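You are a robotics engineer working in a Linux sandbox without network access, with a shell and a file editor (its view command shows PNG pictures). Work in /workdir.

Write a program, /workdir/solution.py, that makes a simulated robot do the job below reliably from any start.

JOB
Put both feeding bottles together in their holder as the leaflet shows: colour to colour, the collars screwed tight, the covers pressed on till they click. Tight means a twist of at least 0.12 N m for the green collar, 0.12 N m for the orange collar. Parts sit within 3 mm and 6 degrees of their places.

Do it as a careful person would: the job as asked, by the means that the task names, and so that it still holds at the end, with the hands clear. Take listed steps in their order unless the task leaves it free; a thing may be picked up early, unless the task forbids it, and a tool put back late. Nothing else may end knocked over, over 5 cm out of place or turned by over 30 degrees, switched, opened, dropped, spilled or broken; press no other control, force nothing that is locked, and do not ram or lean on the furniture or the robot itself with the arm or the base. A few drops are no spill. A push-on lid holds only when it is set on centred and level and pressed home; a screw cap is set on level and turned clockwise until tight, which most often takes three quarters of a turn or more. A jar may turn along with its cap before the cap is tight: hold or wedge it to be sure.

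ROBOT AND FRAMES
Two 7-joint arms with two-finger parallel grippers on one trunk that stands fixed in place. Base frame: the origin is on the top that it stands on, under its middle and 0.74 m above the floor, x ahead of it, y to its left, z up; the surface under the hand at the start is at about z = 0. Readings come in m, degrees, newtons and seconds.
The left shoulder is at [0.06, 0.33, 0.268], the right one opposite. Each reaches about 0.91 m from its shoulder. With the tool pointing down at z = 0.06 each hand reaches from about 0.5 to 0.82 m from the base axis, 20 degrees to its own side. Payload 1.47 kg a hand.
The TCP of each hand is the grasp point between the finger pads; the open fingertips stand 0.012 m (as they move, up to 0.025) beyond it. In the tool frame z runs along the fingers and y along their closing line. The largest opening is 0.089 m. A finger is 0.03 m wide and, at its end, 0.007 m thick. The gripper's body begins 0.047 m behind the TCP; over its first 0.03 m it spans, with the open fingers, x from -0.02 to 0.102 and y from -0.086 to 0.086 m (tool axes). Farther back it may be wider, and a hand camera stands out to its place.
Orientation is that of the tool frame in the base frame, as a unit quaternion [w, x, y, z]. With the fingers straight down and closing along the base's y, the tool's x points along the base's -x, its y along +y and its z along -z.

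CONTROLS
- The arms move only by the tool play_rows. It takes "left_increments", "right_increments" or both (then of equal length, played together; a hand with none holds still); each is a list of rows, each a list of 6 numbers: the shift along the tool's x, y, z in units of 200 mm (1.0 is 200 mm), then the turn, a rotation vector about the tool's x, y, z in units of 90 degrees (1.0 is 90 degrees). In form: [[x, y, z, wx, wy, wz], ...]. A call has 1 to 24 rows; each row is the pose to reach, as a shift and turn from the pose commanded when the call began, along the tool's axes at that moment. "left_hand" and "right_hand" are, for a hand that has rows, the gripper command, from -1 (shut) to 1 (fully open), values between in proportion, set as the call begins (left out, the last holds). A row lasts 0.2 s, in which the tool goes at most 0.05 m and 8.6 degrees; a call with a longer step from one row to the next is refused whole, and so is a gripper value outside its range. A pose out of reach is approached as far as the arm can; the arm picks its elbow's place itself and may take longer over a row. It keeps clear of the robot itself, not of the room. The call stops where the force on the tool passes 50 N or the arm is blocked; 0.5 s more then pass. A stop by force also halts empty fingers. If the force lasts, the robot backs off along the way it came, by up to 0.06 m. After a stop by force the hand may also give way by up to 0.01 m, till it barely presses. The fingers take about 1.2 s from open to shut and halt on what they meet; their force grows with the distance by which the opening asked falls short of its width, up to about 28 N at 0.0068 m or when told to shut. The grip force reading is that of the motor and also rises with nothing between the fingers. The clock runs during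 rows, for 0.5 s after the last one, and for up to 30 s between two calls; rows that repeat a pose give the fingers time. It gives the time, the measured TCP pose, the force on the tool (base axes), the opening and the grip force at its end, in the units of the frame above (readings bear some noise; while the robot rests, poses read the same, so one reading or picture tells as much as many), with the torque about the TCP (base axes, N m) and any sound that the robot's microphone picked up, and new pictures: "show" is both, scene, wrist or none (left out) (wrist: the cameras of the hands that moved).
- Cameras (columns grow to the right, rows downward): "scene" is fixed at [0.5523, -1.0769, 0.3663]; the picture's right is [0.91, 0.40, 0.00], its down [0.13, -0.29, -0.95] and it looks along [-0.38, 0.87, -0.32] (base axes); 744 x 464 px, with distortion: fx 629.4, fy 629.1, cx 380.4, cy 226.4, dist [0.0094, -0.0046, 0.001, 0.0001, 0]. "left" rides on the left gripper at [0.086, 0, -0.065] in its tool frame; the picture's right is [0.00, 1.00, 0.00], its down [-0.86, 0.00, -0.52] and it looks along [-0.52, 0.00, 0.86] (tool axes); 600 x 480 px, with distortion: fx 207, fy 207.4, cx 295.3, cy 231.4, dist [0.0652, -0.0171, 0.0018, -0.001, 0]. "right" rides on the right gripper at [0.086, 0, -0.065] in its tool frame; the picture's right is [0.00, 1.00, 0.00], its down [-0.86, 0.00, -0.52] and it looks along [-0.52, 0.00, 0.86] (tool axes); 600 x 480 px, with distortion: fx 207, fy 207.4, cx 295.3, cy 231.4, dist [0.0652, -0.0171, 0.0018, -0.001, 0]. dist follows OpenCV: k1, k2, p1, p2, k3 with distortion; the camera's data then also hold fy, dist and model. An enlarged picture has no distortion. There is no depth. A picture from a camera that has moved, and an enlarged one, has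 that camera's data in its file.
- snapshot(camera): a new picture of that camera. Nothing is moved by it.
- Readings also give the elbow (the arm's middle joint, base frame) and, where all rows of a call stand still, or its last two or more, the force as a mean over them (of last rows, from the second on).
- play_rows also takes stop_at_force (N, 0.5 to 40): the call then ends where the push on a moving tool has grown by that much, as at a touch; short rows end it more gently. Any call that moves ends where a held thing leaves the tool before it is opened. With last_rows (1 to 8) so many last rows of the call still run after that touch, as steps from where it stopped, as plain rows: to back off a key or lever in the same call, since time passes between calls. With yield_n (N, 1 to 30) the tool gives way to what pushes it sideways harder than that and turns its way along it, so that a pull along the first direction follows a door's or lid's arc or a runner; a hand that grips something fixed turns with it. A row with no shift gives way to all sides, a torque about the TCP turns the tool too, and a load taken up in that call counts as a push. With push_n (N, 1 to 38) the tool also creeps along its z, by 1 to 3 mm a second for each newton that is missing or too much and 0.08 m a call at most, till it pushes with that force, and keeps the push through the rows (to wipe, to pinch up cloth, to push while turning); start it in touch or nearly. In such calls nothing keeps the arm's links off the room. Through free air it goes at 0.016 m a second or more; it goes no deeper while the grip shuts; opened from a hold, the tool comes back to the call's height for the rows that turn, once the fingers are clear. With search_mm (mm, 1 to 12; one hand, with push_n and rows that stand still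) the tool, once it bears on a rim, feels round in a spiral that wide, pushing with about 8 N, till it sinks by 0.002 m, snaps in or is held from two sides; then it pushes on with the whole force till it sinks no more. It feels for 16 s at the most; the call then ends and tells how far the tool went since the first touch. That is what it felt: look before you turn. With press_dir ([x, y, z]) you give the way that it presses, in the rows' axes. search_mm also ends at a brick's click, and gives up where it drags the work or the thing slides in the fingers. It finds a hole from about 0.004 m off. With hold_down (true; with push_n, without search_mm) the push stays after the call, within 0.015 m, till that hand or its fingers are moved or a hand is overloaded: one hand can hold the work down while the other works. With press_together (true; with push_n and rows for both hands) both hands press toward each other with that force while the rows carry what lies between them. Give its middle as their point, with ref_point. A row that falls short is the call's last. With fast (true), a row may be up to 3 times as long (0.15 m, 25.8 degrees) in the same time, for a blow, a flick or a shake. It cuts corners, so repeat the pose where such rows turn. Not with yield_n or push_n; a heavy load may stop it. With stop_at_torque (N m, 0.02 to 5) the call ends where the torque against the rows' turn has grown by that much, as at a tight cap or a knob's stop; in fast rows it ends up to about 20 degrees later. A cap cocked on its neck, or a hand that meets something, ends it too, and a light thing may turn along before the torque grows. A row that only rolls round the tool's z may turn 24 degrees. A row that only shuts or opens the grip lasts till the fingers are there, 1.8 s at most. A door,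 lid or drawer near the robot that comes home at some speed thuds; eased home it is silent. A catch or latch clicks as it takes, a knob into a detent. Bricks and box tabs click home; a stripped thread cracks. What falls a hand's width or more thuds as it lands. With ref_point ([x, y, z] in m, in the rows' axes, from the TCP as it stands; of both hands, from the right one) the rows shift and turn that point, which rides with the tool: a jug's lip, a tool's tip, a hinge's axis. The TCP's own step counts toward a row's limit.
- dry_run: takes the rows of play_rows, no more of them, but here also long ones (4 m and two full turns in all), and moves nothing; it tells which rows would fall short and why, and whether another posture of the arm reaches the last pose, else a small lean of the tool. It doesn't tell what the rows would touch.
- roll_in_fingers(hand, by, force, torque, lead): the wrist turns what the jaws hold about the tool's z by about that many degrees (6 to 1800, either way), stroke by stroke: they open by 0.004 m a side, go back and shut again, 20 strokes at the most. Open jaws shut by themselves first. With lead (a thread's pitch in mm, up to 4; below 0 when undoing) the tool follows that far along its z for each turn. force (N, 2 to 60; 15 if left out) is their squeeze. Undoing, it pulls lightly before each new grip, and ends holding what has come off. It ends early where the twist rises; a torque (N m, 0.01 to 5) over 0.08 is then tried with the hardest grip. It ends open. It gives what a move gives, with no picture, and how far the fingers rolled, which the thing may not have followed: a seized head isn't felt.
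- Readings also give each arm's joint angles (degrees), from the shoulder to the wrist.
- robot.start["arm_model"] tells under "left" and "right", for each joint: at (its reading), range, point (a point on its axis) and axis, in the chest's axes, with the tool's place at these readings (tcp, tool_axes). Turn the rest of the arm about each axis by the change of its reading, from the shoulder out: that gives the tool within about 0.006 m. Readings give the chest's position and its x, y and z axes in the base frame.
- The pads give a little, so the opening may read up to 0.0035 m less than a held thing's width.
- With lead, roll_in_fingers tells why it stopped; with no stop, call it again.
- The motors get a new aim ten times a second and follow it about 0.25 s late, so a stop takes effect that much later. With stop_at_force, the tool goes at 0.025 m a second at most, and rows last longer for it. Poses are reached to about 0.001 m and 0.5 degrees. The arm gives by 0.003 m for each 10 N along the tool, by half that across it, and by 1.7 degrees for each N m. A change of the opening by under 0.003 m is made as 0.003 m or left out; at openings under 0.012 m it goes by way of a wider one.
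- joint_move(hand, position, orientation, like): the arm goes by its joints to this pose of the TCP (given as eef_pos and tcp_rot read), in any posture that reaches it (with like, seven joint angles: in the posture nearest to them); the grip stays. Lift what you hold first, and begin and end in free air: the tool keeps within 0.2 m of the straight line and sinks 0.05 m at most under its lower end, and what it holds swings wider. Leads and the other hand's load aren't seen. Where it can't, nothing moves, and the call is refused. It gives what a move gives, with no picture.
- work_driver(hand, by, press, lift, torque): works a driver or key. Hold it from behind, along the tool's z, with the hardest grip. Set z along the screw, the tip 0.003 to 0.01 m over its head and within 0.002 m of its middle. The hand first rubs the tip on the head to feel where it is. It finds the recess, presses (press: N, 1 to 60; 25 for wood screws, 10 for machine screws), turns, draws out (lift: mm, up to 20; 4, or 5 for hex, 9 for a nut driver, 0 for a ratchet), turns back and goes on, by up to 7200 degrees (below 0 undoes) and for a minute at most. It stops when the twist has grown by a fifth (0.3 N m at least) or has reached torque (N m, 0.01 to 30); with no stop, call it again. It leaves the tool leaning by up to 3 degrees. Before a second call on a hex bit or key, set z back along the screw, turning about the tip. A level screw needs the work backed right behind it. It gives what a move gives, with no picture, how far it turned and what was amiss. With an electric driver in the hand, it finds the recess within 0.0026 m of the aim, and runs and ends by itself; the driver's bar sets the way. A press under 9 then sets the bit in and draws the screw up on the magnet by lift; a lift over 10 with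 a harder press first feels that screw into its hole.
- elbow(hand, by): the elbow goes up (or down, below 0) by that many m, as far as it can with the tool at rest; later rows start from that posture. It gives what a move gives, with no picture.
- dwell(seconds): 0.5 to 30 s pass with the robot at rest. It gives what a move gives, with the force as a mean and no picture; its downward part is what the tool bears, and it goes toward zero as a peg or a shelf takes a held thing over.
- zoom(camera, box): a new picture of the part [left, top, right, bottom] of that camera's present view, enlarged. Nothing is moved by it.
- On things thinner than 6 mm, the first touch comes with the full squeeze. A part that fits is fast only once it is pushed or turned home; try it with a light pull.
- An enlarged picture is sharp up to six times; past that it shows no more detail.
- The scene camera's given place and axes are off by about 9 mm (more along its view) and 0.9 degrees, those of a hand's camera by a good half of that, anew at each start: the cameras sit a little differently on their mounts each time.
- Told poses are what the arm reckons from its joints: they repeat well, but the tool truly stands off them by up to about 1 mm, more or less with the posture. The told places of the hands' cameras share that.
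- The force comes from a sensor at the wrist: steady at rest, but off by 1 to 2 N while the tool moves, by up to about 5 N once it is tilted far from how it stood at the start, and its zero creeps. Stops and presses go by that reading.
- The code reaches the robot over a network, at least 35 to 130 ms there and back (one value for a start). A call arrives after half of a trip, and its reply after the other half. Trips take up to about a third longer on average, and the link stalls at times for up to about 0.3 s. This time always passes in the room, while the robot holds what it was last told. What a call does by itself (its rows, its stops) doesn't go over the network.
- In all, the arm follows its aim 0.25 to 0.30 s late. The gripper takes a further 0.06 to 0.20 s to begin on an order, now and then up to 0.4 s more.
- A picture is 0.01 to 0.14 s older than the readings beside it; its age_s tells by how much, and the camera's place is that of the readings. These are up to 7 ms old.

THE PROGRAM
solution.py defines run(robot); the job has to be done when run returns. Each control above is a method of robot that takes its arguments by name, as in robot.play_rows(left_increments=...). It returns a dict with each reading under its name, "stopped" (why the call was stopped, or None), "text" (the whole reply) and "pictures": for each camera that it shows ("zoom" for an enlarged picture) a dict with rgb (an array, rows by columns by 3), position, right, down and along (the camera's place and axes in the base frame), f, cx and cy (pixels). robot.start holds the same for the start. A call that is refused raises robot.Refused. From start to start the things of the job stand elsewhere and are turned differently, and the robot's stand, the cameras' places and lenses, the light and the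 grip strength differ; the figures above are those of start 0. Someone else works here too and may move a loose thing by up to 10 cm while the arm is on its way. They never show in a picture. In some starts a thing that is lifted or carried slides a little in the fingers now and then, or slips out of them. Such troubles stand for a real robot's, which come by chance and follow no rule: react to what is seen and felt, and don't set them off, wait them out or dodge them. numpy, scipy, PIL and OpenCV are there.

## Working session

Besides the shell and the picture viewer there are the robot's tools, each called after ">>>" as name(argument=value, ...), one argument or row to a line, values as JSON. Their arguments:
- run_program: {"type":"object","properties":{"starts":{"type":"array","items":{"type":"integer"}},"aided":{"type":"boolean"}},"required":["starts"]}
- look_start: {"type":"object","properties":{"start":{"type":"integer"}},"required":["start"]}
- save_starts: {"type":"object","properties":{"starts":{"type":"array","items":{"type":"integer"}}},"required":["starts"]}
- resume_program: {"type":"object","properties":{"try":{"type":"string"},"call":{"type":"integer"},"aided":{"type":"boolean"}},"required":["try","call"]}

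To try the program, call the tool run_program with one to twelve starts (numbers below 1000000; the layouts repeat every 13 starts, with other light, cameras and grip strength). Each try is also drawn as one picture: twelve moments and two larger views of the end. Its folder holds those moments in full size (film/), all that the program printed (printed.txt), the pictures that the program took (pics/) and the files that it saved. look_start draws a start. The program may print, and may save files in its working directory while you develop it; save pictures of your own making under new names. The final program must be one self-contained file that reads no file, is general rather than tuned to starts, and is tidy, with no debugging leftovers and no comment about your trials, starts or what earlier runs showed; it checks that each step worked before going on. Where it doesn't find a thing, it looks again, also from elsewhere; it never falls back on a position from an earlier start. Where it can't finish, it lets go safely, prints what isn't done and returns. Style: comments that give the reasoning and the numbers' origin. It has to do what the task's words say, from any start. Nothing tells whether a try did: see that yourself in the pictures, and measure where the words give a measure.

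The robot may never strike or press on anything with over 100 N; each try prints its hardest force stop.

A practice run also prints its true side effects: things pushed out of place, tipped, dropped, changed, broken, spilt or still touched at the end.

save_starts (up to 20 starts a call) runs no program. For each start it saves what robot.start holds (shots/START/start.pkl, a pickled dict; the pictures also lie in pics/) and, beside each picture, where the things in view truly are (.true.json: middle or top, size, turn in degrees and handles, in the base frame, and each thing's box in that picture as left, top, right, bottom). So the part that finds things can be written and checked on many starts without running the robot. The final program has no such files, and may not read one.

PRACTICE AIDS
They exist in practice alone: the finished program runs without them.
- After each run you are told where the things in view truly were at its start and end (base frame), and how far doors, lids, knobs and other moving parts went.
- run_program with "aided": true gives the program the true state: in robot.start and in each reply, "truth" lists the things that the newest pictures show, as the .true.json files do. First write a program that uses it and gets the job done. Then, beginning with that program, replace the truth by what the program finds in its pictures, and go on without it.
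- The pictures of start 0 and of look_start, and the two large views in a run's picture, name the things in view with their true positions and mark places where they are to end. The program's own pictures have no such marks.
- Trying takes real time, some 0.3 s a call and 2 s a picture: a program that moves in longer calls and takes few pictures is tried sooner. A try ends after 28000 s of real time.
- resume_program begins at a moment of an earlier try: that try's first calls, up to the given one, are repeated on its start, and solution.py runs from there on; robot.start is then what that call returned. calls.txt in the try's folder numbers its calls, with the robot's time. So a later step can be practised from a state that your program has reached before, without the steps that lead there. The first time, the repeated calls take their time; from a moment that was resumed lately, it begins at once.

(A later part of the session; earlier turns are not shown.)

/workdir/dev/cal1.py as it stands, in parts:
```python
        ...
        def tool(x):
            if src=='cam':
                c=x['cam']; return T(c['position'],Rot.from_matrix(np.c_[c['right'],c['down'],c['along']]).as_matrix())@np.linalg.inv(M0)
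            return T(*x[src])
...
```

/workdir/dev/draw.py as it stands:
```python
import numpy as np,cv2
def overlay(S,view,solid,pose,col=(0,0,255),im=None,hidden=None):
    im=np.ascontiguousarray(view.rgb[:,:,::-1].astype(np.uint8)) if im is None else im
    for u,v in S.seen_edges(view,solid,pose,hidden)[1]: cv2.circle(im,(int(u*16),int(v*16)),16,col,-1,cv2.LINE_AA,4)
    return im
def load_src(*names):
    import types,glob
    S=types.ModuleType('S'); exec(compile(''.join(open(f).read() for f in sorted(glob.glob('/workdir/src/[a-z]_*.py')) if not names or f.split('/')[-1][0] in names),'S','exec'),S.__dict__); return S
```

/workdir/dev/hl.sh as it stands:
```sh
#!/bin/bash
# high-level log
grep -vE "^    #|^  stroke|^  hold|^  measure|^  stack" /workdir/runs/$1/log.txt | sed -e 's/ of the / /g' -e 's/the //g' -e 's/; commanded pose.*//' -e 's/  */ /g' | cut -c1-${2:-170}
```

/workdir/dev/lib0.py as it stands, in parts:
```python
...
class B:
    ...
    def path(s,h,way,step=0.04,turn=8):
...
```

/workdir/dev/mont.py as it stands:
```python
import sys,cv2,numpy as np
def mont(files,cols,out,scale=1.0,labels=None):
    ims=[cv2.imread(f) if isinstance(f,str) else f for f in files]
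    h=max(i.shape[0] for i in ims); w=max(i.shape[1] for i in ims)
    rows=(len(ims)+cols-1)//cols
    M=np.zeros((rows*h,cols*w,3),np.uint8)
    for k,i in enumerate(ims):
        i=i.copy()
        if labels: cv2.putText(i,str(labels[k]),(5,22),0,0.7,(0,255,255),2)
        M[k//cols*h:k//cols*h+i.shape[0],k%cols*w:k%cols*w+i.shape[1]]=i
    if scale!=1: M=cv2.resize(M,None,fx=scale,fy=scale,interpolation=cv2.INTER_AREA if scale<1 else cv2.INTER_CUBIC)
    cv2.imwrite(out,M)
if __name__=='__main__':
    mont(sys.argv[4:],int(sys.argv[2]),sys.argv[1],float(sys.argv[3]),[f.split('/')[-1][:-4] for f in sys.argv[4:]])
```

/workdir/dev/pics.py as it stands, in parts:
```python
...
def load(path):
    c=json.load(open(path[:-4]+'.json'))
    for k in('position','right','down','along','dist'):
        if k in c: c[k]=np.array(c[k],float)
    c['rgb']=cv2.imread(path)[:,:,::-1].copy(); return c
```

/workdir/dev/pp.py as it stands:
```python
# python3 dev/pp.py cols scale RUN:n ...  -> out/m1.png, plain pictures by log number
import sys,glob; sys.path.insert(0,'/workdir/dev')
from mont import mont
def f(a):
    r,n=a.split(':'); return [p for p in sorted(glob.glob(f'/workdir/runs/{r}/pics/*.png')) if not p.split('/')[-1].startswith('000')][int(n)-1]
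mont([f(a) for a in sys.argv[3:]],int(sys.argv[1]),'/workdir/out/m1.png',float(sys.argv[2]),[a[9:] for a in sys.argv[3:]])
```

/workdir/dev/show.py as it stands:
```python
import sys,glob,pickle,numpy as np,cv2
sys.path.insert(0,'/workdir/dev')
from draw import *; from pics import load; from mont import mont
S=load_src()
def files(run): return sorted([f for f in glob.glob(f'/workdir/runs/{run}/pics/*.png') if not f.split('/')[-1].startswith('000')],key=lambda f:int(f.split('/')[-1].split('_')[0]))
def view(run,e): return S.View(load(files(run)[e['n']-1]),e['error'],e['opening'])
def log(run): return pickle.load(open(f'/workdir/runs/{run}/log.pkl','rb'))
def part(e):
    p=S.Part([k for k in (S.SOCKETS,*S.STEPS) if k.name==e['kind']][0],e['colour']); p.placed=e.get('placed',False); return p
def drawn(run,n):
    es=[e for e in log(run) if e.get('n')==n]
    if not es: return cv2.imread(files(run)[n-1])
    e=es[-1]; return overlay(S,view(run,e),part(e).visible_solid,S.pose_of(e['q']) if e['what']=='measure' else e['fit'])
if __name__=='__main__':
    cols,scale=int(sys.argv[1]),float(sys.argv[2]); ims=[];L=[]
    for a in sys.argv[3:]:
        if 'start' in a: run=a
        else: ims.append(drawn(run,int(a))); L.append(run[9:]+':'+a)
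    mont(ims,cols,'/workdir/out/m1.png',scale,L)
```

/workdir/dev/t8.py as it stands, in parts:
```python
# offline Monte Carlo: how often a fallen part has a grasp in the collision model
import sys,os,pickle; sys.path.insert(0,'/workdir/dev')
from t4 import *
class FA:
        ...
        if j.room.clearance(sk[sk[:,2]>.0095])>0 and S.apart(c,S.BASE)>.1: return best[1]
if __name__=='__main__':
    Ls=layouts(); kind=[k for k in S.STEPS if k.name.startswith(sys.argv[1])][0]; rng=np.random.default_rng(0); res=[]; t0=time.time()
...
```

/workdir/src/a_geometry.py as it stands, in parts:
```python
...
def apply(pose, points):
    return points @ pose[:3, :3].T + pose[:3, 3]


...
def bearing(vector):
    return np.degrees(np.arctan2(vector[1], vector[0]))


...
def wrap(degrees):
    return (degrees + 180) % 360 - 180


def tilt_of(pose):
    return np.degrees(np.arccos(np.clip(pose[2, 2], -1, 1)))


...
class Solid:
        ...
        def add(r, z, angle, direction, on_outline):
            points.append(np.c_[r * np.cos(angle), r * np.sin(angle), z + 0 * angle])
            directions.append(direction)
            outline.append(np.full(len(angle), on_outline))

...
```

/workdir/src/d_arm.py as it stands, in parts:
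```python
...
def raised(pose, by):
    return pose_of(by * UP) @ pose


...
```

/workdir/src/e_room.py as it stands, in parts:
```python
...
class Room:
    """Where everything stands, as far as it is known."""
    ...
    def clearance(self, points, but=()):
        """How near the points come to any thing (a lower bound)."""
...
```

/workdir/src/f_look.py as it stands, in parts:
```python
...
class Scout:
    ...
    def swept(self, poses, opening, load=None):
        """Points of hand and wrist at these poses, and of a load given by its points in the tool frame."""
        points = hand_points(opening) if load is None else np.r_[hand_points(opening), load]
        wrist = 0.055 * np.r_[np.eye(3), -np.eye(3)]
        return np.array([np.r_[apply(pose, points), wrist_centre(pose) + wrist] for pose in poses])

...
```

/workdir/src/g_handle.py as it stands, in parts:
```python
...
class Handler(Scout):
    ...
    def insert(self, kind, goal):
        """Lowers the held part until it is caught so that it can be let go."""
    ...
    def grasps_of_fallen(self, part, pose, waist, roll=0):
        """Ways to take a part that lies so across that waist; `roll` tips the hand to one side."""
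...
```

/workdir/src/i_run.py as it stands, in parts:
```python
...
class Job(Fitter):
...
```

>>> run_program(
  starts=[68,69,70,71,72,74,75,76,77],
  aided=true,
)

```text
start 68: the program ran to its end; ended at 700 s after 530 calls; force stops 0; side effects: none; picture: runs/030_start68/film.png
truly, at the start (base frame, m): bottle holder middle [0.221, -0.289, 0.017], turned -42.0 degrees; green feeding bottle middle [0.283, -0.13, 0.056], turned -53.0 degrees; vent tube middle [0.338, -0.194, 0.059], turned -56.0 degrees; teat middle [0.141, -0.13, 0.021], turned -14.0 degrees; orange feeding bottle middle [0.463, -0.355, 0.056], turned -83.0 degrees; vent tube middle [0.377, -0.252, 0.059], turned -56.0 degrees; teat middle [0.292, -0.52, 0.021], turned -25.0 degrees; green teat cover middle [0.163, -0.049, 0.023], turned 46.0 degrees; orange collar middle [0.387, -0.59, 0.011], turned 32.0 degrees; orange teat cover middle [0.477, -0.511, 0.023], turned 69.0 degrees; feeding bottle leaflet middle [0.54, -0.14, 0.133], turned -51.0 degrees; drying stand middle [0.358, -0.223, 0.022], turned -56.0 degrees
truly, at the end (base frame, m): bottle holder middle [0.222, -0.289, 0.017], turned -42.0 degrees; green feeding bottle middle [0.181, -0.252, 0.064], turned 61.0 degrees; vent tube middle [0.181, -0.252, 0.083], turned -28.0 degrees; orange feeding bottle middle [0.263, -0.326, 0.064], turned -102.0 degrees; vent tube middle [0.263, -0.326, 0.083], turned -97.0 degrees; teat middle [0.263, -0.325, 0.144], turned -3.0 degrees; green collar middle [0.181, -0.252, 0.121], turned 92.0 degrees; green teat cover middle [0.181, -0.252, 0.149], turned 9.0 degrees; orange collar middle [0.263, -0.326, 0.121], turned -132.0 degrees; orange teat cover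 middle [0.263, -0.326, 0.149], turned 96.0 degrees; tea set leaflet middle [0.257, 0.54, 0.133], turned 135.0 degrees; drying stand middle [0.357, -0.223, 0.022], turned -56.0 degrees
Both bottles are put together.
calls 530 pics 131 cpu 90s 363MB twists [0.12, 0.3, 0.3] troubles: ['fingers met something at green collar']

start 69: the program ran to its end; ended at 552 s after 409 calls; force stops 0; side effects: none; picture: runs/030_start69/film.png
truly, at the start (base frame, m): bottle holder middle [0.251, -0.285, 0.017], turned -53.0 degrees; green feeding bottle middle [0.192, -0.081, 0.056], turned -45.0 degrees; vent tube middle [0.322, -0.195, 0.059], turned -45.0 degrees; teat middle [0.159, -0.15, 0.021], turned -18.0 degrees; orange feeding bottle middle [0.404, -0.364, 0.056], turned -47.0 degrees; vent tube middle [0.371, -0.244, 0.059], turned -45.0 degrees; teat middle [0.26, -0.461, 0.021], turned -79.0 degrees; green collar middle [0.012, -0.091, 0.011], turned 44.0 degrees; green teat cover middle [0.113, -0.015, 0.023], turned 34.0 degrees; orange collar middle [0.4, -0.517, 0.011], turned 15.0 degrees; orange teat cover middle [0.445, -0.428, 0.023], turned 61.0 degrees; feeding bottle leaflet middle [0.444, -0.08, 0.133], turned -50.0 degrees; drying stand middle [0.346, -0.219, 0.022], turned -45.0 degrees
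truly, at the end (base frame, m): bottle holder middle [0.251, -0.285, 0.017], turned -53.0 degrees; green feeding bottle middle [0.217, -0.241, 0.064], turned -47.0 degrees; vent tube middle [0.217, -0.241, 0.083], turned -10.0 degrees; teat middle [0.159, -0.15, 0.021], turned -18.0 degrees; orange feeding bottle middle [0.283, -0.329, 0.064], turned -135.0 degrees; vent tube middle [0.227, -0.296, 0.017], turned -60.0 degrees; teat middle [0.26, -0.461, 0.021], turned -79.0 degrees; green collar middle [0.012, -0.091, 0.011], turned 44.0 degrees; green teat cover middle [0.113, -0.015, 0.023], turned 34.0 degrees; orange collar middle [0.4, -0.517, 0.011], turned 15.0 degrees; orange teat cover middle [0.445, -0.428, 0.023], turned 61.0 degrees; drying stand middle [0.346, -0.219, 0.022], turned -45.0 degrees; feeding bottle leaflet middle [0.444, -0.08, 0.133], turned -50.0 degrees; tea set leaflet middle [0.257, 0.54, 0.133], turned 135.0 degrees
EXC Stop('troubles')
calls 409 pics 121 cpu 139s 364MB twists [] troubles: ['no way to take fallen vent tube orange bottle', 'no way to take fallen vent tube orange bottle', 'no way to take fallen vent tube orange bottle', 'no way to take fallen vent tube orange bottle', 'no way to take fallen vent tube orange bottle', 'no way to take fallen vent tube orange bottle', 'no way to take fallen vent tube orange bottle', 'no way to take fallen vent tube orange bottle']

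start 70: the program ran to its end; ended at 513 s after 372 calls; force stops 0; side effects: none; picture: runs/030_start70/film.png
truly, at the start (base frame, m): bottle holder middle [0.248, -0.306, 0.017], turned -65.0 degrees; green feeding bottle middle [0.251, -0.084, 0.056], turned -33.0 degrees; vent tube middle [0.33, -0.141, 0.059], turned -50.0 degrees; teat middle [0.083, -0.212, 0.021], turned -45.0 degrees; orange feeding bottle middle [0.447, -0.278, 0.056], turned -53.0 degrees; vent tube middle [0.375, -0.195, 0.059], turned -50.0 degrees; teat middle [0.34, -0.504, 0.021], turned -45.0 degrees; green teat cover middle [0.141, -0.051, 0.023], turned 18.0 degrees; orange collar middle [0.447, -0.424, 0.011], turned 44.0 degrees; orange teat cover middle [0.519, -0.502, 0.023], turned 57.0 degrees; feeding bottle leaflet middle [0.429, -0.022, 0.133], turned -45.0 degrees; drying stand middle [0.353, -0.168, 0.022], turned -50.0 degrees
truly, at the end (base frame, m): bottle holder middle [0.248, -0.308, 0.017], turned -66.0 degrees; green feeding bottle middle [0.227, -0.257, 0.064], turned -60.0 degrees; vent tube middle [0.227, -0.256, 0.083], turned 150.0 degrees; orange feeding bottle middle [0.271, -0.358, 0.064], turned -103.0 degrees; vent tube middle [0.271, -0.358, 0.083], turned -114.0 degrees; teat middle [0.271, -0.358, 0.144], turned -56.0 degrees; green collar middle [0.227, -0.257, 0.121], turned 47.0 degrees; green teat cover middle [0.227, -0.257, 0.149], turned -3.0 degrees; orange collar middle [0.271, -0.358, 0.121], turned -179.0 degrees; orange teat cover middle [0.271, -0.358, 0.149], turned 34.0 degrees; tea set leaflet middle [0.257, 0.54, 0.133], turned 135.0 degrees
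Both bottles are put together.
calls 372 pics 99 cpu 45s 362MB twists [0.3, 0.3] troubles: []

start 71: the program ran to its end; ended at 448 s after 394 calls; force stops 0; side effects: none; picture: runs/030_start71/film.png
truly, at the start (base frame, m): bottle holder middle [0.15, -0.243, 0.017], turned -52.0 degrees; green feeding bottle middle [0.135, -0.046, 0.056], turned -56.0 degrees; vent tube middle [0.189, -0.123, 0.059], turned -50.0 degrees; teat middle [0.006, -0.138, 0.021], turned -61.0 degrees; orange feeding bottle middle [0.359, -0.226, 0.056], turned -78.0 degrees; vent tube middle [0.234, -0.177, 0.059], turned -50.0 degrees; teat middle [0.184, -0.427, 0.021], turned -70.0 degrees; green collar middle [-0.033, -0.205, 0.011], turned 26.0 degrees; green teat cover middle [0.109, 0.041, 0.023], turned 21.0 degrees; orange collar middle [0.373, -0.471, 0.011], turned 81.0 degrees; orange teat cover middle [0.413, -0.387, 0.023], turned 41.0 degrees; feeding bottle leaflet middle [0.384, 0.027, 0.133], turned -36.0 degrees; drying stand middle [0.211, -0.15, 0.022], turned -50.0 degrees
truly, at the end (base frame, m): bottle holder middle [0.153, -0.243, 0.017], turned -53.0 degrees; green feeding bottle middle [0.12, -0.199, 0.064], turned -47.0 degrees; vent tube middle [0.12, -0.199, 0.083], turned -99.0 degrees; orange feeding bottle middle [0.186, -0.286, 0.064], turned -93.0 degrees; vent tube middle [0.186, -0.287, 0.083], turned -88.0 degrees; green collar middle [0.12, -0.199, 0.121], turned 87.0 degrees; green teat cover middle [0.12, -0.199, 0.149], turned 3.0 degrees; orange collar middle [0.186, -0.286, 0.121], turned 9.0 degrees; orange teat cover middle [0.186, -0.286, 0.149], turned 71.0 degrees
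Both bottles are put together.
calls 394 pics 89 cpu 33s 364MB twists [0.3, 0.14, 0.3] troubles: []

start 72: the program ran to its end; ended at 694 s after 507 calls; force stops 0; side effects: none; picture: runs/030_start72/film.png
truly, at the start (base frame, m): bottle holder middle [0.217, -0.294, 0.017], turned -34.0 degrees; green feeding bottle middle [0.19, -0.08, 0.056], turned -60.0 degrees; vent tube middle [0.324, -0.225, 0.059], turned -32.0 degrees; teat middle [0.11, -0.152, 0.021], turned -20.0 degrees; orange feeding bottle middle [0.399, -0.371, 0.056], turned -65.0 degrees; vent tube middle [0.384, -0.262, 0.059], turned -32.0 degrees; teat middle [0.37, -0.442, 0.021], turned -56.0 degrees; green collar middle [0.034, -0.118, 0.011], turned 45.0 degrees; green teat cover middle [0.127, -0.009, 0.023], turned 21.0 degrees; orange collar middle [0.337, -0.563, 0.011], turned 63.0 degrees; orange teat cover middle [0.489, -0.555, 0.023], turned 18.0 degrees; feeding bottle leaflet middle [0.537, -0.149, 0.133], turned -56.0 degrees; drying stand middle [0.354, -0.244, 0.022], turned -32.0 degrees
truly, at the end (base frame, m): bottle holder middle [0.214, -0.298, 0.017], turned -39.0 degrees; green feeding bottle middle [0.172, -0.263, 0.064], turned -86.0 degrees; vent tube middle [0.171, -0.264, 0.083], turned -19.0 degrees; orange feeding bottle middle [0.258, -0.332, 0.064], turned -77.0 degrees; vent tube middle [0.258, -0.332, 0.083], turned -68.0 degrees; teat middle [0.258, -0.332, 0.144], turned -58.0 degrees; green collar middle [0.172, -0.263, 0.121], turned 128.0 degrees; green teat cover middle [0.172, -0.263, 0.149], turned -64.0 degrees; orange collar middle [0.258, -0.332, 0.121], turned -98.0 degrees; orange teat cover middle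 [0.258, -0.332, 0.149], turned -75.0 degrees; tea set leaflet middle [0.257, 0.54, 0.133], turned 135.0 degrees; drying stand middle [0.353, -0.243, 0.022], turned -32.0 degrees
Both bottles are put together.
calls 507 pics 125 cpu 79s 363MB twists [0.3, 0.3] troubles: ['part slipped out fingers', 'part slipped out fingers', 'part slipped out fingers']

start 74: the program ran to its end; ended at 548 s after 395 calls; force stops 0; side effects: none; picture: runs/030_start74/film.png
truly, at the start (base frame, m): bottle holder middle [0.221, -0.303, 0.017], turned -44.0 degrees; green feeding bottle middle [0.131, -0.085, 0.056], turned -52.0 degrees; vent tube middle [0.251, -0.194, 0.059], turned -45.0 degrees; teat middle [0.105, -0.198, 0.021], turned -56.0 degrees; orange feeding bottle middle [0.388, -0.354, 0.056], turned -68.0 degrees; vent tube middle [0.301, -0.244, 0.059], turned -45.0 degrees; teat middle [0.184, -0.399, 0.021], turned -12.0 degrees; green collar middle [-0.088, -0.279, 0.011], turned 44.0 degrees; green teat cover middle [0.019, -0.157, 0.023], turned 47.0 degrees; orange collar middle [0.334, -0.607, 0.011], turned 37.0 degrees; orange teat cover middle [0.312, -0.452, 0.023], turned 76.0 degrees; feeding bottle leaflet middle [0.408, -0.127, 0.133], turned -47.0 degrees; drying stand middle [0.276, -0.219, 0.022], turned -45.0 degrees
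truly, at the end (base frame, m): bottle holder middle [0.221, -0.303, 0.017], turned -44.0 degrees; green feeding bottle middle [0.181, -0.265, 0.064], turned -146.0 degrees; vent tube middle [0.22, -0.259, 0.017], turned 6.0 degrees; teat middle [0.105, -0.198, 0.021], turned -56.0 degrees; orange feeding bottle middle [0.26, -0.342, 0.064], turned -52.0 degrees; vent tube middle [0.301, -0.244, 0.059], turned -45.0 degrees; teat middle [0.184, -0.399, 0.021], turned -12.0 degrees; green collar middle [-0.088, -0.279, 0.011], turned 44.0 degrees; green teat cover middle [0.019, -0.157, 0.023], turned 47.0 degrees; orange collar middle [0.334, -0.607, 0.011], turned 37.0 degrees; orange teat cover middle [0.312, -0.452, 0.023], turned 76.0 degrees; drying stand middle [0.276, -0.219, 0.022], turned -45.0 degrees; feeding bottle leaflet middle [0.408, -0.127, 0.133], turned -47.0 degrees; tea set leaflet middle [0.186, 0.54, 0.133], turned 135.0 degrees
EXC Stop('troubles')
calls 395 pics 115 cpu 142s 363MB twists [] troubles: ['no way to take fallen vent tube green bottle', 'no way to take fallen vent tube green bottle', 'no way to take fallen vent tube green bottle', 'no way to take fallen vent tube green bottle', 'no way to take fallen vent tube green bottle', 'no way to take fallen vent tube green bottle', 'no way to take fallen vent tube green bottle', 'no way to take fallen vent tube green bottle']

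start 75: the program ran to its end; ended at 725 s after 514 calls; force stops 0; side effects: none; picture: runs/030_start75/film.png
truly, at the start (base frame, m): bottle holder middle [0.249, -0.301, 0.017], turned -52.0 degrees; green feeding bottle middle [0.181, -0.104, 0.056], turned -45.0 degrees; vent tube middle [0.338, -0.211, 0.059], turned -28.0 degrees; teat middle [0.083, -0.211, 0.021], turned -39.0 degrees; orange feeding bottle middle [0.488, -0.38, 0.056], turned -25.0 degrees; vent tube middle [0.4, -0.244, 0.059], turned -28.0 degrees; teat middle [0.345, -0.409, 0.021], turned -55.0 degrees; green collar middle [0.006, -0.175, 0.011], turned 30.0 degrees; green teat cover middle [0.176, 0.0, 0.023], turned 49.0 degrees; orange collar middle [0.331, -0.595, 0.011], turned 56.0 degrees; orange teat cover middle [0.38, -0.481, 0.023], turned 35.0 degrees; feeding bottle leaflet middle [0.481, -0.085, 0.133], turned -48.0 degrees; drying stand middle [0.369, -0.228, 0.022], turned -28.0 degrees
truly, at the end (base frame, m): bottle holder middle [0.254, -0.302, 0.017], turned -53.0 degrees; green feeding bottle middle [0.221, -0.257, 0.064], turned -61.0 degrees; vent tube middle [0.222, -0.257, 0.083], turned -35.0 degrees; orange feeding bottle middle [0.287, -0.345, 0.064], turned -39.0 degrees; vent tube middle [0.287, -0.345, 0.083], turned -69.0 degrees; teat middle [0.287, -0.345, 0.144], turned -69.0 degrees; green collar middle [0.221, -0.257, 0.121], turned 101.0 degrees; green teat cover middle [0.221, -0.257, 0.149], turned 34.0 degrees; orange collar middle [0.287, -0.345, 0.121], turned -106.0 degrees; orange teat cover middle [0.287, -0.345, 0.149], turned 55.0 degrees; tea set leaflet middle [0.257, 0.54, 0.133], turned 135.0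 degrees; drying stand middle [0.369, -0.228, 0.022], turned -28.0 degrees
Both bottles are put together.
calls 514 pics 127 cpu 101s 364MB twists [0.3, 0.3] troubles: ['fingers missed teat orange bottle', 'part slipped out fingers', 'part slipped out fingers']

start 76: the program ran to its end; ended at 869 s after 668 calls; force stops 0; side effects: none; picture: runs/030_start76/film.png
truly, at the start (base frame, m): bottle holder middle [0.245, -0.289, 0.017], turned -61.0 degrees; green feeding bottle middle [0.196, -0.114, 0.056], turned -63.0 degrees; vent tube middle [0.296, -0.143, 0.059], turned -43.0 degrees; teat middle [0.143, -0.164, 0.021], turned -85.0 degrees; orange feeding bottle middle [0.451, -0.282, 0.056], turned -37.0 degrees; vent tube middle [0.347, -0.191, 0.059], turned -43.0 degrees; teat middle [0.413, -0.475, 0.021], turned -68.0 degrees; green collar middle [0.027, -0.193, 0.011], turned 49.0 degrees; green teat cover middle [0.053, -0.09, 0.023], turned 73.0 degrees; orange collar middle [0.417, -0.588, 0.011], turned 45.0 degrees; orange teat cover middle [0.462, -0.384, 0.023], turned 73.0 degrees; feeding bottle leaflet middle [0.45, -0.052, 0.133], turned -49.0 degrees; drying stand middle [0.321, -0.167, 0.022], turned -43.0 degrees
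truly, at the end (base frame, m): bottle holder middle [0.245, -0.292, 0.017], turned -66.0 degrees; green feeding bottle middle [0.222, -0.241, 0.064], turned -172.0 degrees; vent tube middle [0.222, -0.241, 0.083], turned -45.0 degrees; orange feeding bottle middle [0.268, -0.342, 0.064], turned -65.0 degrees; vent tube middle [0.268, -0.342, 0.083], turned 67.0 degrees; teat middle [0.268, -0.342, 0.144], turned -71.0 degrees; green collar middle [0.222, -0.241, 0.121], turned 93.0 degrees; green teat cover middle [0.222, -0.241, 0.149], turned 143.0 degrees; orange collar middle [0.268, -0.342, 0.121], turned -156.0 degrees; orange teat cover middle [0.268, -0.342, 0.149], turned 76.0 degrees; tea set leaflet middle [0.257, 0.54, 0.133], turned 135.0 degrees
Both bottles are put together.
calls 668 pics 147 cpu 120s 362MB twists [0.3, 0.12, 0.3] troubles: ['no free spot for green cover', 'no free spot for green cover']

start 77: the program ran to its end; ended at 644 s after 476 calls; force stops 0; side effects: none; picture: runs/030_start77/film.png
truly, at the start (base frame, m): bottle holder middle [0.322, -0.421, 0.017], turned -74.0 degrees; green feeding bottle middle [0.336, -0.163, 0.056], turned -49.0 degrees; vent tube middle [0.463, -0.276, 0.059], turned -70.0 degrees; teat middle [0.359, -0.248, 0.021], turned -46.0 degrees; orange feeding bottle middle [0.506, -0.481, 0.056], turned -17.0 degrees; vent tube middle [0.487, -0.342, 0.059], turned -70.0 degrees; teat middle [0.427, -0.536, 0.021], turned -82.0 degrees; green teat cover middle [0.17, -0.254, 0.023], turned 16.0 degrees; orange collar middle [0.463, -0.623, 0.011], turned 53.0 degrees; orange teat cover middle [0.576, -0.548, 0.023], turned 60.0 degrees; feeding bottle leaflet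 middle [0.593, -0.161, 0.133], turned -39.0 degrees; drying stand middle [0.475, -0.309, 0.022], turned -70.0 degrees
truly, at the end (base frame, m): bottle holder middle [0.323, -0.421, 0.017], turned -74.0 degrees; green feeding bottle middle [0.309, -0.367, 0.064], turned -134.0 degrees; vent tube middle [0.31, -0.367, 0.083], turned 92.0 degrees; teat middle [0.309, -0.367, 0.144], turned -152.0 degrees; orange feeding bottle middle [0.338, -0.473, 0.064], turned -48.0 degrees; vent tube middle [0.339, -0.473, 0.083], turned -118.0 degrees; teat middle [0.339, -0.473, 0.144], turned -106.0 degrees; green collar middle [0.309, -0.367, 0.121], turned 71.0 degrees; green teat cover middle [0.309, -0.367, 0.149], turned -24.0 degrees; orange collar middle [0.338, -0.473, 0.121], turned -141.0 degrees; orange teat cover middle [0.338, -0.473, 0.149], turned 85.0 degrees; tea set leaflet middle [0.328, 0.469, 0.133], turned 135.0 degrees; drying stand middle [0.474, -0.309, 0.022], turned -70.0 degrees
Both bottles are put together.
calls 476 pics 133 cpu 68s 363MB twists [0.3, 0.3] troubles: ['part slipped out fingers', 'fingers missed teat green bottle', 'part slipped out fingers', 'part slipped out fingers']
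```

```bash
cd /workdir; dev/hl.sh 030_start69 200 | sed -n '/TESTDROP vent/,$p' | head -14; dev/hl.sh 030_start74 200 | sed -n '/TESTDROP vent/,$p' | head -14; python3 - <<'E'
import json,glob
seen=set()
for f in glob.glob('/workdir/shots/*/**/*.true.json',recursive=True):
    d=json.load(open(f)); d=d if isinstance(d,list) else d.get('things',d)
    for t in d:
        if t['centre'][1]>0.08 and (t['name'],round(t['centre'][0],1),round(t['centre'][1],1)) not in seen:
            seen.add((t['name'],round(t['centre'][0],1),round(t['centre'][1],1)))
            if t['foot_top_z'][1]>0.15: print(t['name'],t['centre'],t['foot_top_z'])
E
```

```text
TESTDROP vent tube orange bottle share 0.30 at [ 356.8 -260.1 228.3]
 TROUBLE TEST drop
look_round #160
 found ['socg [215, -242]', 'soco [282, -329]', 'teag [158, -150]', 'teao [260, -461]', 'colg [11, -91]', 'colo [399, -518]', 'covg [112, -13]', 'covo [444, -427]'] missing ['vent tube orange bottle']
search_for vent tube orange bottle #172
 inspect vent tube orange bottle pics[50, 51] at [ 260. -280. 30.] -> mid [ 226. -295.8 17.4] tilt 78 to 22 s=0.52 3s true [ 227. -296. 17.] tilt 78
pick_fallen vent tube orange bottle #178
 TROUBLE no way to take fallen vent tube orange bottle
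look_round #182
 found ['socg [215, -242]', 'soco [282, -329]', 'teag [158, -150]', 'teao [260, -461]', 'colg [11, -91]', 'colo [399, -518]', 'covg [112, -13]', 'covo [444, -427]'] missing ['vent tube orange bottle']
search_for vent tube orange bottle #194
 inspect vent tube orange bottle pics[57, 58] at [ 260. -280. 30.] -> mid [ 225.9 -295.8 17.8] tilt 78 to 22 s=0.50 4s true [ 227. -296. 17.] tilt 78
pick_fallen vent tube orange bottle #200
 TROUBLE no way to take fallen vent tube orange bottle
TESTDROP vent tube green bottle share 0.68 at [ 202.8 -251.5 249.4]
 TROUBLE TEST drop
look_round #187
 found ['socg [181, -266]', 'soco [260, -343]', 'veno [301, -245]', 'teag [104, -198]', 'teao [184, -400]', 'colg [-89, -280]', 'colo [335, -609]', 'covg [18, -157]', 'covo [312, -453]'] missing ['ven
search_for vent tube green bottle #199
 inspect vent tube green bottle pics[44, 45] at [ 224. -288. 30.] -> mid [ 220.1 -260.2 17.7] tilt 78 to -92 s=0.61 3s true [ 220. -259. 17.] tilt 77
pick_fallen vent tube green bottle #205
 TROUBLE no way to take fallen vent tube green bottle
look_round #206
 found ['socg [181, -266]', 'soco [260, -343]', 'veno [301, -245]', 'teag [104, -198]', 'teao [184, -400]', 'colg [-89, -280]', 'colo [335, -609]', 'covg [18, -157]', 'covo [312, -453]'] missing ['ven
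search_for vent tube green bottle #218
 inspect vent tube green bottle pics[51, 52] at [ 224. -288. 30.] -> mid [ 220.1 -260.1 17.3] tilt 77 to -92 s=0.61 3s true [ 220. -259. 17.] tilt 77
pick_fallen vent tube green bottle #224
 TROUBLE no way to take fallen vent tube green bottle
```

```bash
cd /workdir; python3 dev/show.py 4 0.55 030_start69 50 51; cp out/m1.png out/m2.png; python3 dev/pp.py 2 0.8 030_start69:50 030_start69:51 030_start74:44 030_start74:45; grep -A4 "pick_fallen vent tube of the orange bottle #178" runs/030_start69/log.txt | cut -c1-170
```

```text
pick_fallen vent tube of the orange bottle #178
    #179 dry: : row 13, 14, 15, 16, 17 (row 13: the arm would meet the robot's body; short by 0.009 m and 2.0 degrees; no clear postur
    #180 dry: : row 3, 4, 5, 6 (row 3: the arm would meet the robot's body; short by 0.022 m and 7.0 degrees; no clear posture reaches
    #181 dry: : row 3, 4, 5, 6 (row 3: the arm would meet the robot's body; short by 0.021 m and 8.0 degrees; no clear posture reaches
  TROUBLE no way to take the fallen vent tube of the orange bottle
```

View /workdir/out/m1.png

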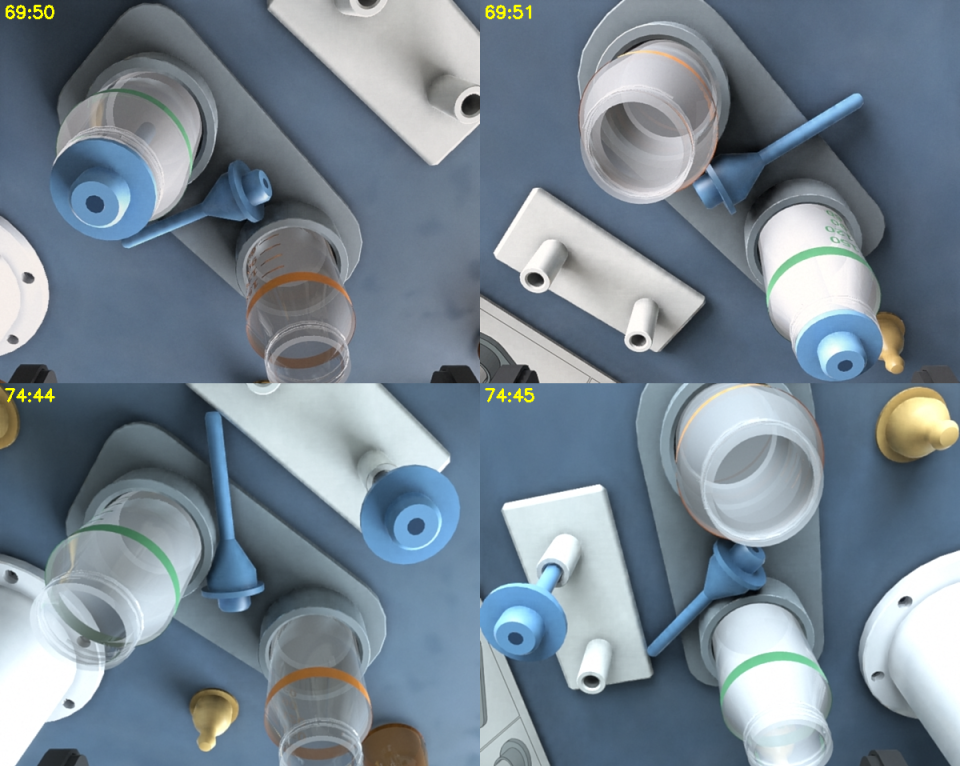

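```bash
cd /workdir; cat > dev/t12.py <<'E'
import sys; sys.path.insert(0,'/workdir/dev')
from t8 import *
from collections import Counter
def case(run,call,colour,n):
    st=pickle.loads(pickle.load(open(f'/workdir/runs/{run}/states.pkl','rb'))[call])
    j=S.Job.__new__(S.Job); j.room=S.Room(); j.held=None; j.arm=FA(); j.snags=[]; j.room.leaflet=st['leaflet']; j.room.pegs=st['pegs']
    for (k,c),p in j.room.parts.items(): vars(p).update(st['parts'][k.name,c])
    e=[e for e in log(run) if e['what']=='inspect' and e['n']==n][0]
    p=j.room.parts[[k for k in S.STEPS if k.name==e['kind']][0],colour]; p.pose=e['fit']; return j,p
if __name__=='__main__':
  for a in (('030_start69',172,'orange',50),('030_start74',199,'green',44)):
    j,p=case(*a); print(a, p.position*1e3, S.apply(p.pose,.09*S.UP)*1e3)
    for w in ((.0895,.0175),(.096,.009),(.042,.004),(.03,.004),(.02,.004),(.008,.004)):
        for roll in (0,18,-18):
            out=[]
            for g in j.grasps_of_fallen(p,p.pose,w,roll):
                poses=[S.raised(g.tool,z) for z in np.linspace(0,.1,8)]; pts=j.swept(poses,g.opening).reshape(-1,3)
                tw=S.wrap(S.bearing(g.tool[:3,0])-S.bearing(g.tool[:3,3]-S.BASE))
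                hi=j.room.clearance(pts[pts[:,2]>.012],[p]); al=j.room.clearance(pts,[p])
                if abs(tw)<160: out.append((round(hi*1e3,1),round(al*1e3,1),round(tw),round(180-S.tilt_of(g.tool)),round(min(map(S.elbow_room,poses))*1e3),round(g.opening*1e3)))
            ok=[o for o in out if o[4]>0]
            print(w,roll,len(out),sorted(ok)[::-1][:4].__repr__().replace('np.float64',''))
E
timeout 300 python3 -u dev/t12.py
```

```text
('030_start69', 172, 'orange', 50) [ 180. -314.    7.] [ 262. -281.   25.]
(0.0895, 0.0175) 0 64 [((-11.5), (-11.5), 23, 30, 133, 48), ((-11.5), (-11.5), -157, 30, 133, 48), ((-11.7), (-11.7), 22, 36, 159, 48), ((-11.7), (-11.7), -158, 36, 159, 48)]
(0.0895, 0.0175) 18 66 [((-10.1), (-10.1), -135, 50, 225, 48), ((-12.2), (-12.2), 42, 44, 203, 48), ((-12.2), (-12.2), -138, 44, 203, 48), ((-13.7), (-13.7), -149, 50, 227, 48)]
(0.0895, 0.0175) -18 59 [((-8.1), (-8.1), 8, 34, 125, 54), ((-9.6), (-9.6), 6, 39, 152, 56), ((-9.9), (-9.9), 10, 29, 97, 54), ((-10.2), (-10.2), -6, 34, 142, 51)]
(0.096, 0.009) 0 0 []
(0.096, 0.009) 18 0 []
(0.096, 0.009) -18 0 []
(0.042, 0.004) 0 130 [((-14.2), (-14.2), -18, 24, 63, 65), ((-16.1), (-16.1), -18, 18, 35, 58), ((-17.5), (-17.5), 25, 12, 5, 31), ((-17.5), (-17.5), -155, 12, 5, 31)]
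(0.042, 0.004) 18 99 [((-10.0), (-10.0), 18, 18, 11, 21), ((-11.4), (-11.4), -9, 21, 5, 43), ((-13.3), (-13.3), 5, 21, 23, 30), ((-13.3), (-13.3), -5, 29, 63, 50)]
(0.042, 0.004) -18 100 [((-17.0), (-17.2), 151, 25, 66, 66), ((-17.0), (-17.2), -29, 25, 66, 66), ((-17.6), (-17.6), 26, 29, 33, 50), ((-17.6), (-17.6), -154, 29, 33, 50)]
(0.03, 0.004) 0 154 [((-12.4), (-12.4), -17, 36, 109, 70), ((-14.4), (-14.4), 40, 18, 12, 44), ((-14.4), (-14.4), -140, 18, 12, 44), ((-15.0), (-15.0), 148, 18, 18, 73)]
(0.03, 0.004) 18 54 [((-7.6), (-7.6), 19, 18, 2, 21), ((-10.3), (-10.3), 21, 21, 27, 21), ((-10.3), (-10.3), -159, 21, 27, 21), ((-14.6), (-14.6), 34, 18, 15, 29)]
(0.03, 0.004) -18 56 [((-17.0), (-17.0), -13, 21, 20, 30), ((-18.4), (-18.4), 140, 18, 19, 66), ((-18.4), (-18.4), -40, 18, 19, 66), ((-19.0), (-19.0), 2, 21, 4, 21)]
(0.02, 0.004) 0 121 [((-10.4), (-10.4), 41, 18, 3, 43), ((-11.2), (-11.2), -139, 18, 3, 43), ((-11.5), (-11.5), 40, 24, 29, 46), ((-11.5), (-11.5), -140, 24, 29, 46)]
(0.02, 0.004) 18 34 [((-7.2), (-7.2), 35, 18, 7, 30), ((-7.2), (-7.2), -145, 18, 7, 30), ((-18.3), (-18.3), 63, 18, 9, 63), ((-18.3), (-18.3), -117, 18, 9, 63)]
(0.02, 0.004) -18 35 [((-22.4), (-22.4), 140, 18, 10, 63), ((-22.4), (-22.4), -40, 18, 10, 63)]
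(0.008, 0.004) 0 77 [((-13.4), (-13.4), 27, 18, 1, 31), ((-13.4), (-13.4), -153, 18, 1, 31), ((-15.9), (-15.9), 13, 18, 6, 21), ((-16.9), (-16.9), -1, 18, 8, 31)]
(0.008, 0.004) 18 0 []
(0.008, 0.004) -18 0 []
('030_start74', 199, 'green', 44) [ 222. -211.    7.] [ 219. -299.   26.]
(0.0895, 0.0175) 0 96 [((-15.9), (-15.9), -93, 48, 56, 48), ((-16.4), (-16.4), 87, 42, 37, 48), ((-16.4), (-16.4), -93, 42, 37, 48), ((-16.7), (-16.7), 88, 36, 18, 48)]
(0.0895, 0.0175) 18 96 [((-17.3), (-17.3), 119, 50, 42, 48), ((-17.5), (-17.5), 64, 40, 6, 55), ((-17.5), (-17.5), -116, 40, 6, 55), ((-18.9), (-18.9), -124, 51, 57, 55)]
(0.0895, 0.0175) -18 96 [((-6.0), (-6.0), -93, 18, 39, 52), ((-7.5), (-7.5), -92, 18, 38, 52), ((-8.7), (-8.7), 87, 18, 39, 52), ((-9.1), (-9.1), 89, 19, 41, 52)]
(0.096, 0.009) 0 0 []
(0.096, 0.009) 18 0 []
(0.096, 0.009) -18 0 []
(0.042, 0.004) 0 153 [((-5.6), (-5.6), 16, 30, 108, 77), ((-6.2), (-6.2), 16, 18, 53, 81), ((-6.9), (-6.9), 16, 24, 80, 77), ((-7.0), (-7.0), 17, 12, 25, 81)]
(0.042, 0.004) 18 120 [((-3.6), (-3.6), 7, 35, 107, 59), ((-4.5), (-4.5), 12, 25, 48, 67), ((-6.1), (-6.1), 15, 22, 19, 76), ((-7.0), (-7.0), 10, 30, 77, 54)]
(0.042, 0.004) -18 126 [((-7.1), (-7.1), 20, 25, 83, 88), ((-7.5), (-7.5), 66, 35, 125, 21), ((-7.5), (-7.5), -114, 35, 125, 21), ((-7.7), (-7.7), 24, 35, 135, 69)]
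(0.03, 0.004) 0 182 [((-2.4), (-2.4), 13, 18, 60, 55), ((-5.1), (-5.1), -126, 48, 147, 21), ((-6.1), (-6.1), 13, 24, 88, 55), ((-6.5), (-6.5), 55, 42, 124, 21)]
(0.03, 0.004) 18 75 [((-2.8), (-2.8), 11, 22, 29, 54), ((-6.8), (-6.8), 26, 22, 7, 37), ((-10.8), (-10.8), -154, 22, 7, 37)]
(0.03, 0.004) -18 76 [((-2.8), (-3.6), 14, 19, 33, 66), ((-2.8), (-6.7), 27, 18, 25, 48), ((-2.8), (-6.7), -153, 18, 25, 48), ((-4.0), (-7.0), 25, 18, 4, 48)]
(0.02, 0.004) 0 143 [((0.2), (-5.0), 39, 30, 104, 29), ((-1.0), (-5.0), 39, 24, 77, 29), ((-2.1), (-5.2), 54, 24, 61, 21), ((-2.1), (-5.2), 53, 30, 85, 21)]
(0.02, 0.004) 18 39 [((-7.0), (-7.0), 11, 19, 8, 51)]
(0.02, 0.004) -18 39 [((-3.2), (-4.6), 23, 18, 6, 42), ((-3.2), (-4.6), -157, 18, 6, 42), ((-4.2), (-5.8), 69, 19, 72, 29), ((-4.2), (-5.8), -111, 19, 72, 29)]
(0.008, 0.004) 0 91 [((3.3), (-5.0), 37, 18, 61, 29), ((2.0), (-4.2), 22, 18, 70, 40), ((1.1), (-4.2), 23, 12, 41, 40), ((0.3), (-5.0), 66, 18, 32, 29)]
(0.008, 0.004) 18 0 []
(0.008, 0.004) -18 0 []
```

```bash
cd /workdir; for s in 68 75 77; do echo == $s; grep -B5 -E "TROUBLE the fingers" runs/030_start$s/log.txt | cut -c1-210; done; echo == 76; grep -B40 -m1 "no free spot" runs/030_start76/log.txt | cut -c1-150 | sed -n '1,14p'; grep -B3 -A3 "no free spot" runs/030_start76/log.txt | cut -c1-150; grep -h -B3 "DROP at" runs/030_start7[257]/log.txt | grep -v dry | grep -E "DROP at|^[a-z]" | cut -c1-120
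```

```text
== 68
pick_standing green collar #349
    #352 t=433.7 [6, 0.5] p=[  32.6 -152.9  149.3] tw=0 ln=10.0 F=[0.2, 0.2, 0.0] T=0.01 w=66.9 g=0.0 e=406  
  measure green collar pic92 moved=[ 0.2 -0.1] score=0.68 err=[-0.5 -0.4  0. ] tilt=0
    #354 t=435.8 [4] p=[  32.  -153.7   58.2] tw=-0 ln=10.3 F=[-0.1, 0.2, 0.3] T=0.02 w=66.9 g=0.1 e=521  
    #355 t=437.9 [6, 6] p=[  31.6 -152.8   32.4] tw=-0 ln=9.6 F=[0.6, 0.3, 2.5] T=0.02 w=67.3 g=0.6 e=545 ['stopped in row 6 (right hand): the force on the tool changed by as much as was asked; the commanded po
  TROUBLE the fingers met something at the green collar
== 75
    #214 t=249.9 [8, 6] p=[ 269.4 -196.    33.5] tw=-25 ln=36.0 F=[-0.3, 0.3, 0.2] T=0.04 w=47.6 g=0.1 e=547  
    #215 t=252.0 DROP at p=[ 269.3 -196.    33.5] w=31.8 heard=None
    #216 t=252.8 [1, -0.29] p=[ 269.4 -196.    33.5] tw=-25 ln=36.0 F=[-0.2, 0.2, -0.1] T=0.03 w=31.5 g=1.3 e=547  
    #217 t=254.4 [1, -0.36] p=[ 269.4 -196.    33.5] tw=-25 ln=35.9 F=[-0.2, 0.4, -0.2] T=0.04 w=30.8 g=0.1 e=547  
    #218 t=255.4 [1, 0.07] p=[ 269.5 -196.    33.5] tw=-25 ln=35.9 F=[-0.1, 0.3, -0.1] T=0.04 w=47.3 g=0.2 e=547  
  TROUBLE the fingers missed the teat of the orange bottle
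== 77
    #192 t=243.7 [10, 6] p=[ 359.  -245.6   28.2] tw=-30 ln=0.3 F=[0.2, 0.0, 0.0] T=0.0 w=54.7 g=0.1 e=563  
  measure teat of the green bottle pic57 moved=[ 0.3 -0.3] score=0.71 err=[-0.1  0.2  0. ] tilt=0
    #194 t=246.0 [1, -0.48] p=[ 358.8 -245.8   28.4] tw=-30 ln=0.3 F=[0.0, -0.1, -0.2] T=0.0 w=31.5 g=0.1 e=563  
    #195 t=247.3 [1, -0.36] p=[ 358.7 -245.6   28.4] tw=-30 ln=0.3 F=[0.2, -0.1, 0.1] T=0.0 w=27.9 g=0.0 e=563  
    #196 t=248.8 [1, 0.23] p=[ 358.7 -245.6   28.3] tw=-30 ln=0.3 F=[0.1, -0.2, 0.2] T=0.01 w=55.3 g=0.0 e=563  
  TROUBLE the fingers missed the teat of the green bottle
== 76
    #505 dry: : row 11, 12, 13, 14 (row 11: the arm would meet the robot's body; short by 0.014 m and 5.0 degrees; no clear posture re
    #506 dry: : row 4, 5, 6, 7 (row 4: the arm would meet the robot's body; short by 0.02 m and 5.0 degrees; no clear posture reaches 
    #507 dry: : row 12, 13, 14, 15 (row 12: the arm would meet the robot's body; short by 0.013 m and 6.0 degrees; no clear posture re
    #508 dry: : row 5, 6, 7, 8 (row 5: the arm would meet the robot's body; short by 0.011 m and 2.0 degrees; no clear posture reaches
    #509 dry: : row 9, 10, 11 (row 9: the arm would meet the robot's body; short by 0.102 m and 0.0 degrees; no clear posture reaches 
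    #511 t=737.2 [14, 0.88] p=[ 120.9 -241.8  139.1] tw=17 ln=45.3 F=[-0.1, 1.0, 0.2] T=-0.06 w=82.8 g=0.1 e=477  
    #512 t=738.4 [3] p=[ 119.6 -241.1   92.2] tw=15 ln=45.4 F=[-0.3, 0.7, 0.2] T=-0.03 w=82.8 g=0.1 e=500  
    #513 t=741.2 [11, 6] p=[ 120.3 -241.    38.8] tw=16 ln=45.4 F=[-0.1, 1.1, 0.3] T=-0.06 w=82.8 g=0.1 e=530  
    #514 t=743.3 [1, 0.02] p=[ 120.2 -240.2   39.3] tw=15 ln=45.3 F=[0.1, 1.0, 0.7] T=-0.07 w=50.8 g=15.6 e=530  
set_down green cover #514
    #515 dry: : row 1, 10, 11, 12, 13 (row 1: the arm would meet the robot's body; short by 0.129 m and 0.0 degrees; no clear posture 
    #516 dry: : row 1, 6 (row 1: the arm would meet the robot's body; short by 0.129 m and 0.0 degrees; another posture of the arm rea
    #517 dry: : row 1, 10, 11, 12, 13 (row 1: the arm would meet the robot's body; short by 0.129 m and 0.0 degrees; another posture o
    #518 dry: : row 1, 5 (row 1: the arm would meet the robot's body; short by 0.129 m and 0.0 degrees; another posture of the arm rea
    #542 dry: : row 1 (row 1: the arm would meet the robot's body; short by 0.178 m and 0.0 degrees; another posture of the arm reache
    #543 dry: : row 1 (row 1: the arm would meet the robot's body; short by 0.178 m and 0.0 degrees; another posture of the arm reache
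    #544 dry: : row 1, 2 (row 1: the arm would meet the robot's body; short by 0.178 m and 0.0 degrees; another posture of the arm rea
  TROUBLE no free spot for the green cover
    #545 t=748.3 [] p=[ 120.1 -240.1   39.3] tw=15 ln=45.3 F=[0.1, 1.0, 0.7] T=-0.07 w=50.8 g=15.6 e=530  
set_down green cover #545
    #546 dry: : row 1, 10, 11, 12, 13 (row 1: the arm would meet the robot's body; short by 0.129 m and 0.0 degrees; no clear posture 
--
    #573 dry: : row 1 (row 1: the arm would meet the robot's body; short by 0.178 m and 0.0 degrees; another posture of the arm reache
    #574 dry: : row 1 (row 1: the arm would meet the robot's body; short by 0.178 m and 0.0 degrees; another posture of the arm reache
    #575 dry: : row 1, 2 (row 1: the arm would meet the robot's body; short by 0.178 m and 0.0 degrees; another posture of the arm rea
  TROUBLE no free spot for the green cover
    #576 t=753.4 [] p=[ 120.1 -240.1   39.3] tw=15 ln=45.3 F=[-0.1, 1.2, 0.9] T=-0.06 w=50.4 g=15.3 e=530  
look_round  #576
    #577 t=754.2 [7] p=[ 120.5 -240.5   47.2] tw=15 ln=45.3 F=[-0.1, 1.1, 0.0] T=-0.06 w=50.4 g=15.1 e=527 ["right hand out of reach, approached as fa
put green collar #236
    #238 t=275.5 DROP at p=[ 114.6 -138.9  175.7] w=13.7 heard=thud
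put orange cover #431
    #433 t=583.7 DROP at p=[ 488.2 -552.5   45.5] w=46.2 heard=None
    #441 t=597.3 DROP at p=[103.2 -88.6 240.9] w=45.1 heard=thud
    #176 t=200.6 DROP at p=[ 223.2 -253.4  162.8] w=24.1 heard=None
    #215 t=252.0 DROP at p=[ 269.3 -196.    33.5] w=31.8 heard=None
set_down teat of the orange bottle #242
    #246 t=305.1 DROP at p=[ 257.  -129.9  175.6] w=31.1 heard=None
    #278 t=364.9 DROP at p=[ 228.4 -140.2   32.7] w=37.1 heard=None
    #438 t=633.2 DROP at p=[177.2  -2.   46. ] w=45.1 heard=None
put teat of the green bottle #165
    #167 t=209.2 DROP at p=[ 359.2 -246.7   48.3] w=21.7 heard=None
put teat of the green bottle #224
    #226 t=289.5 DROP at p=[ 359.5 -244.2   47.9] w=23.9 heard=None
    #428 t=585.0 DROP at p=[ 575.9 -546.9   77.2] w=45.2 heard=None
```

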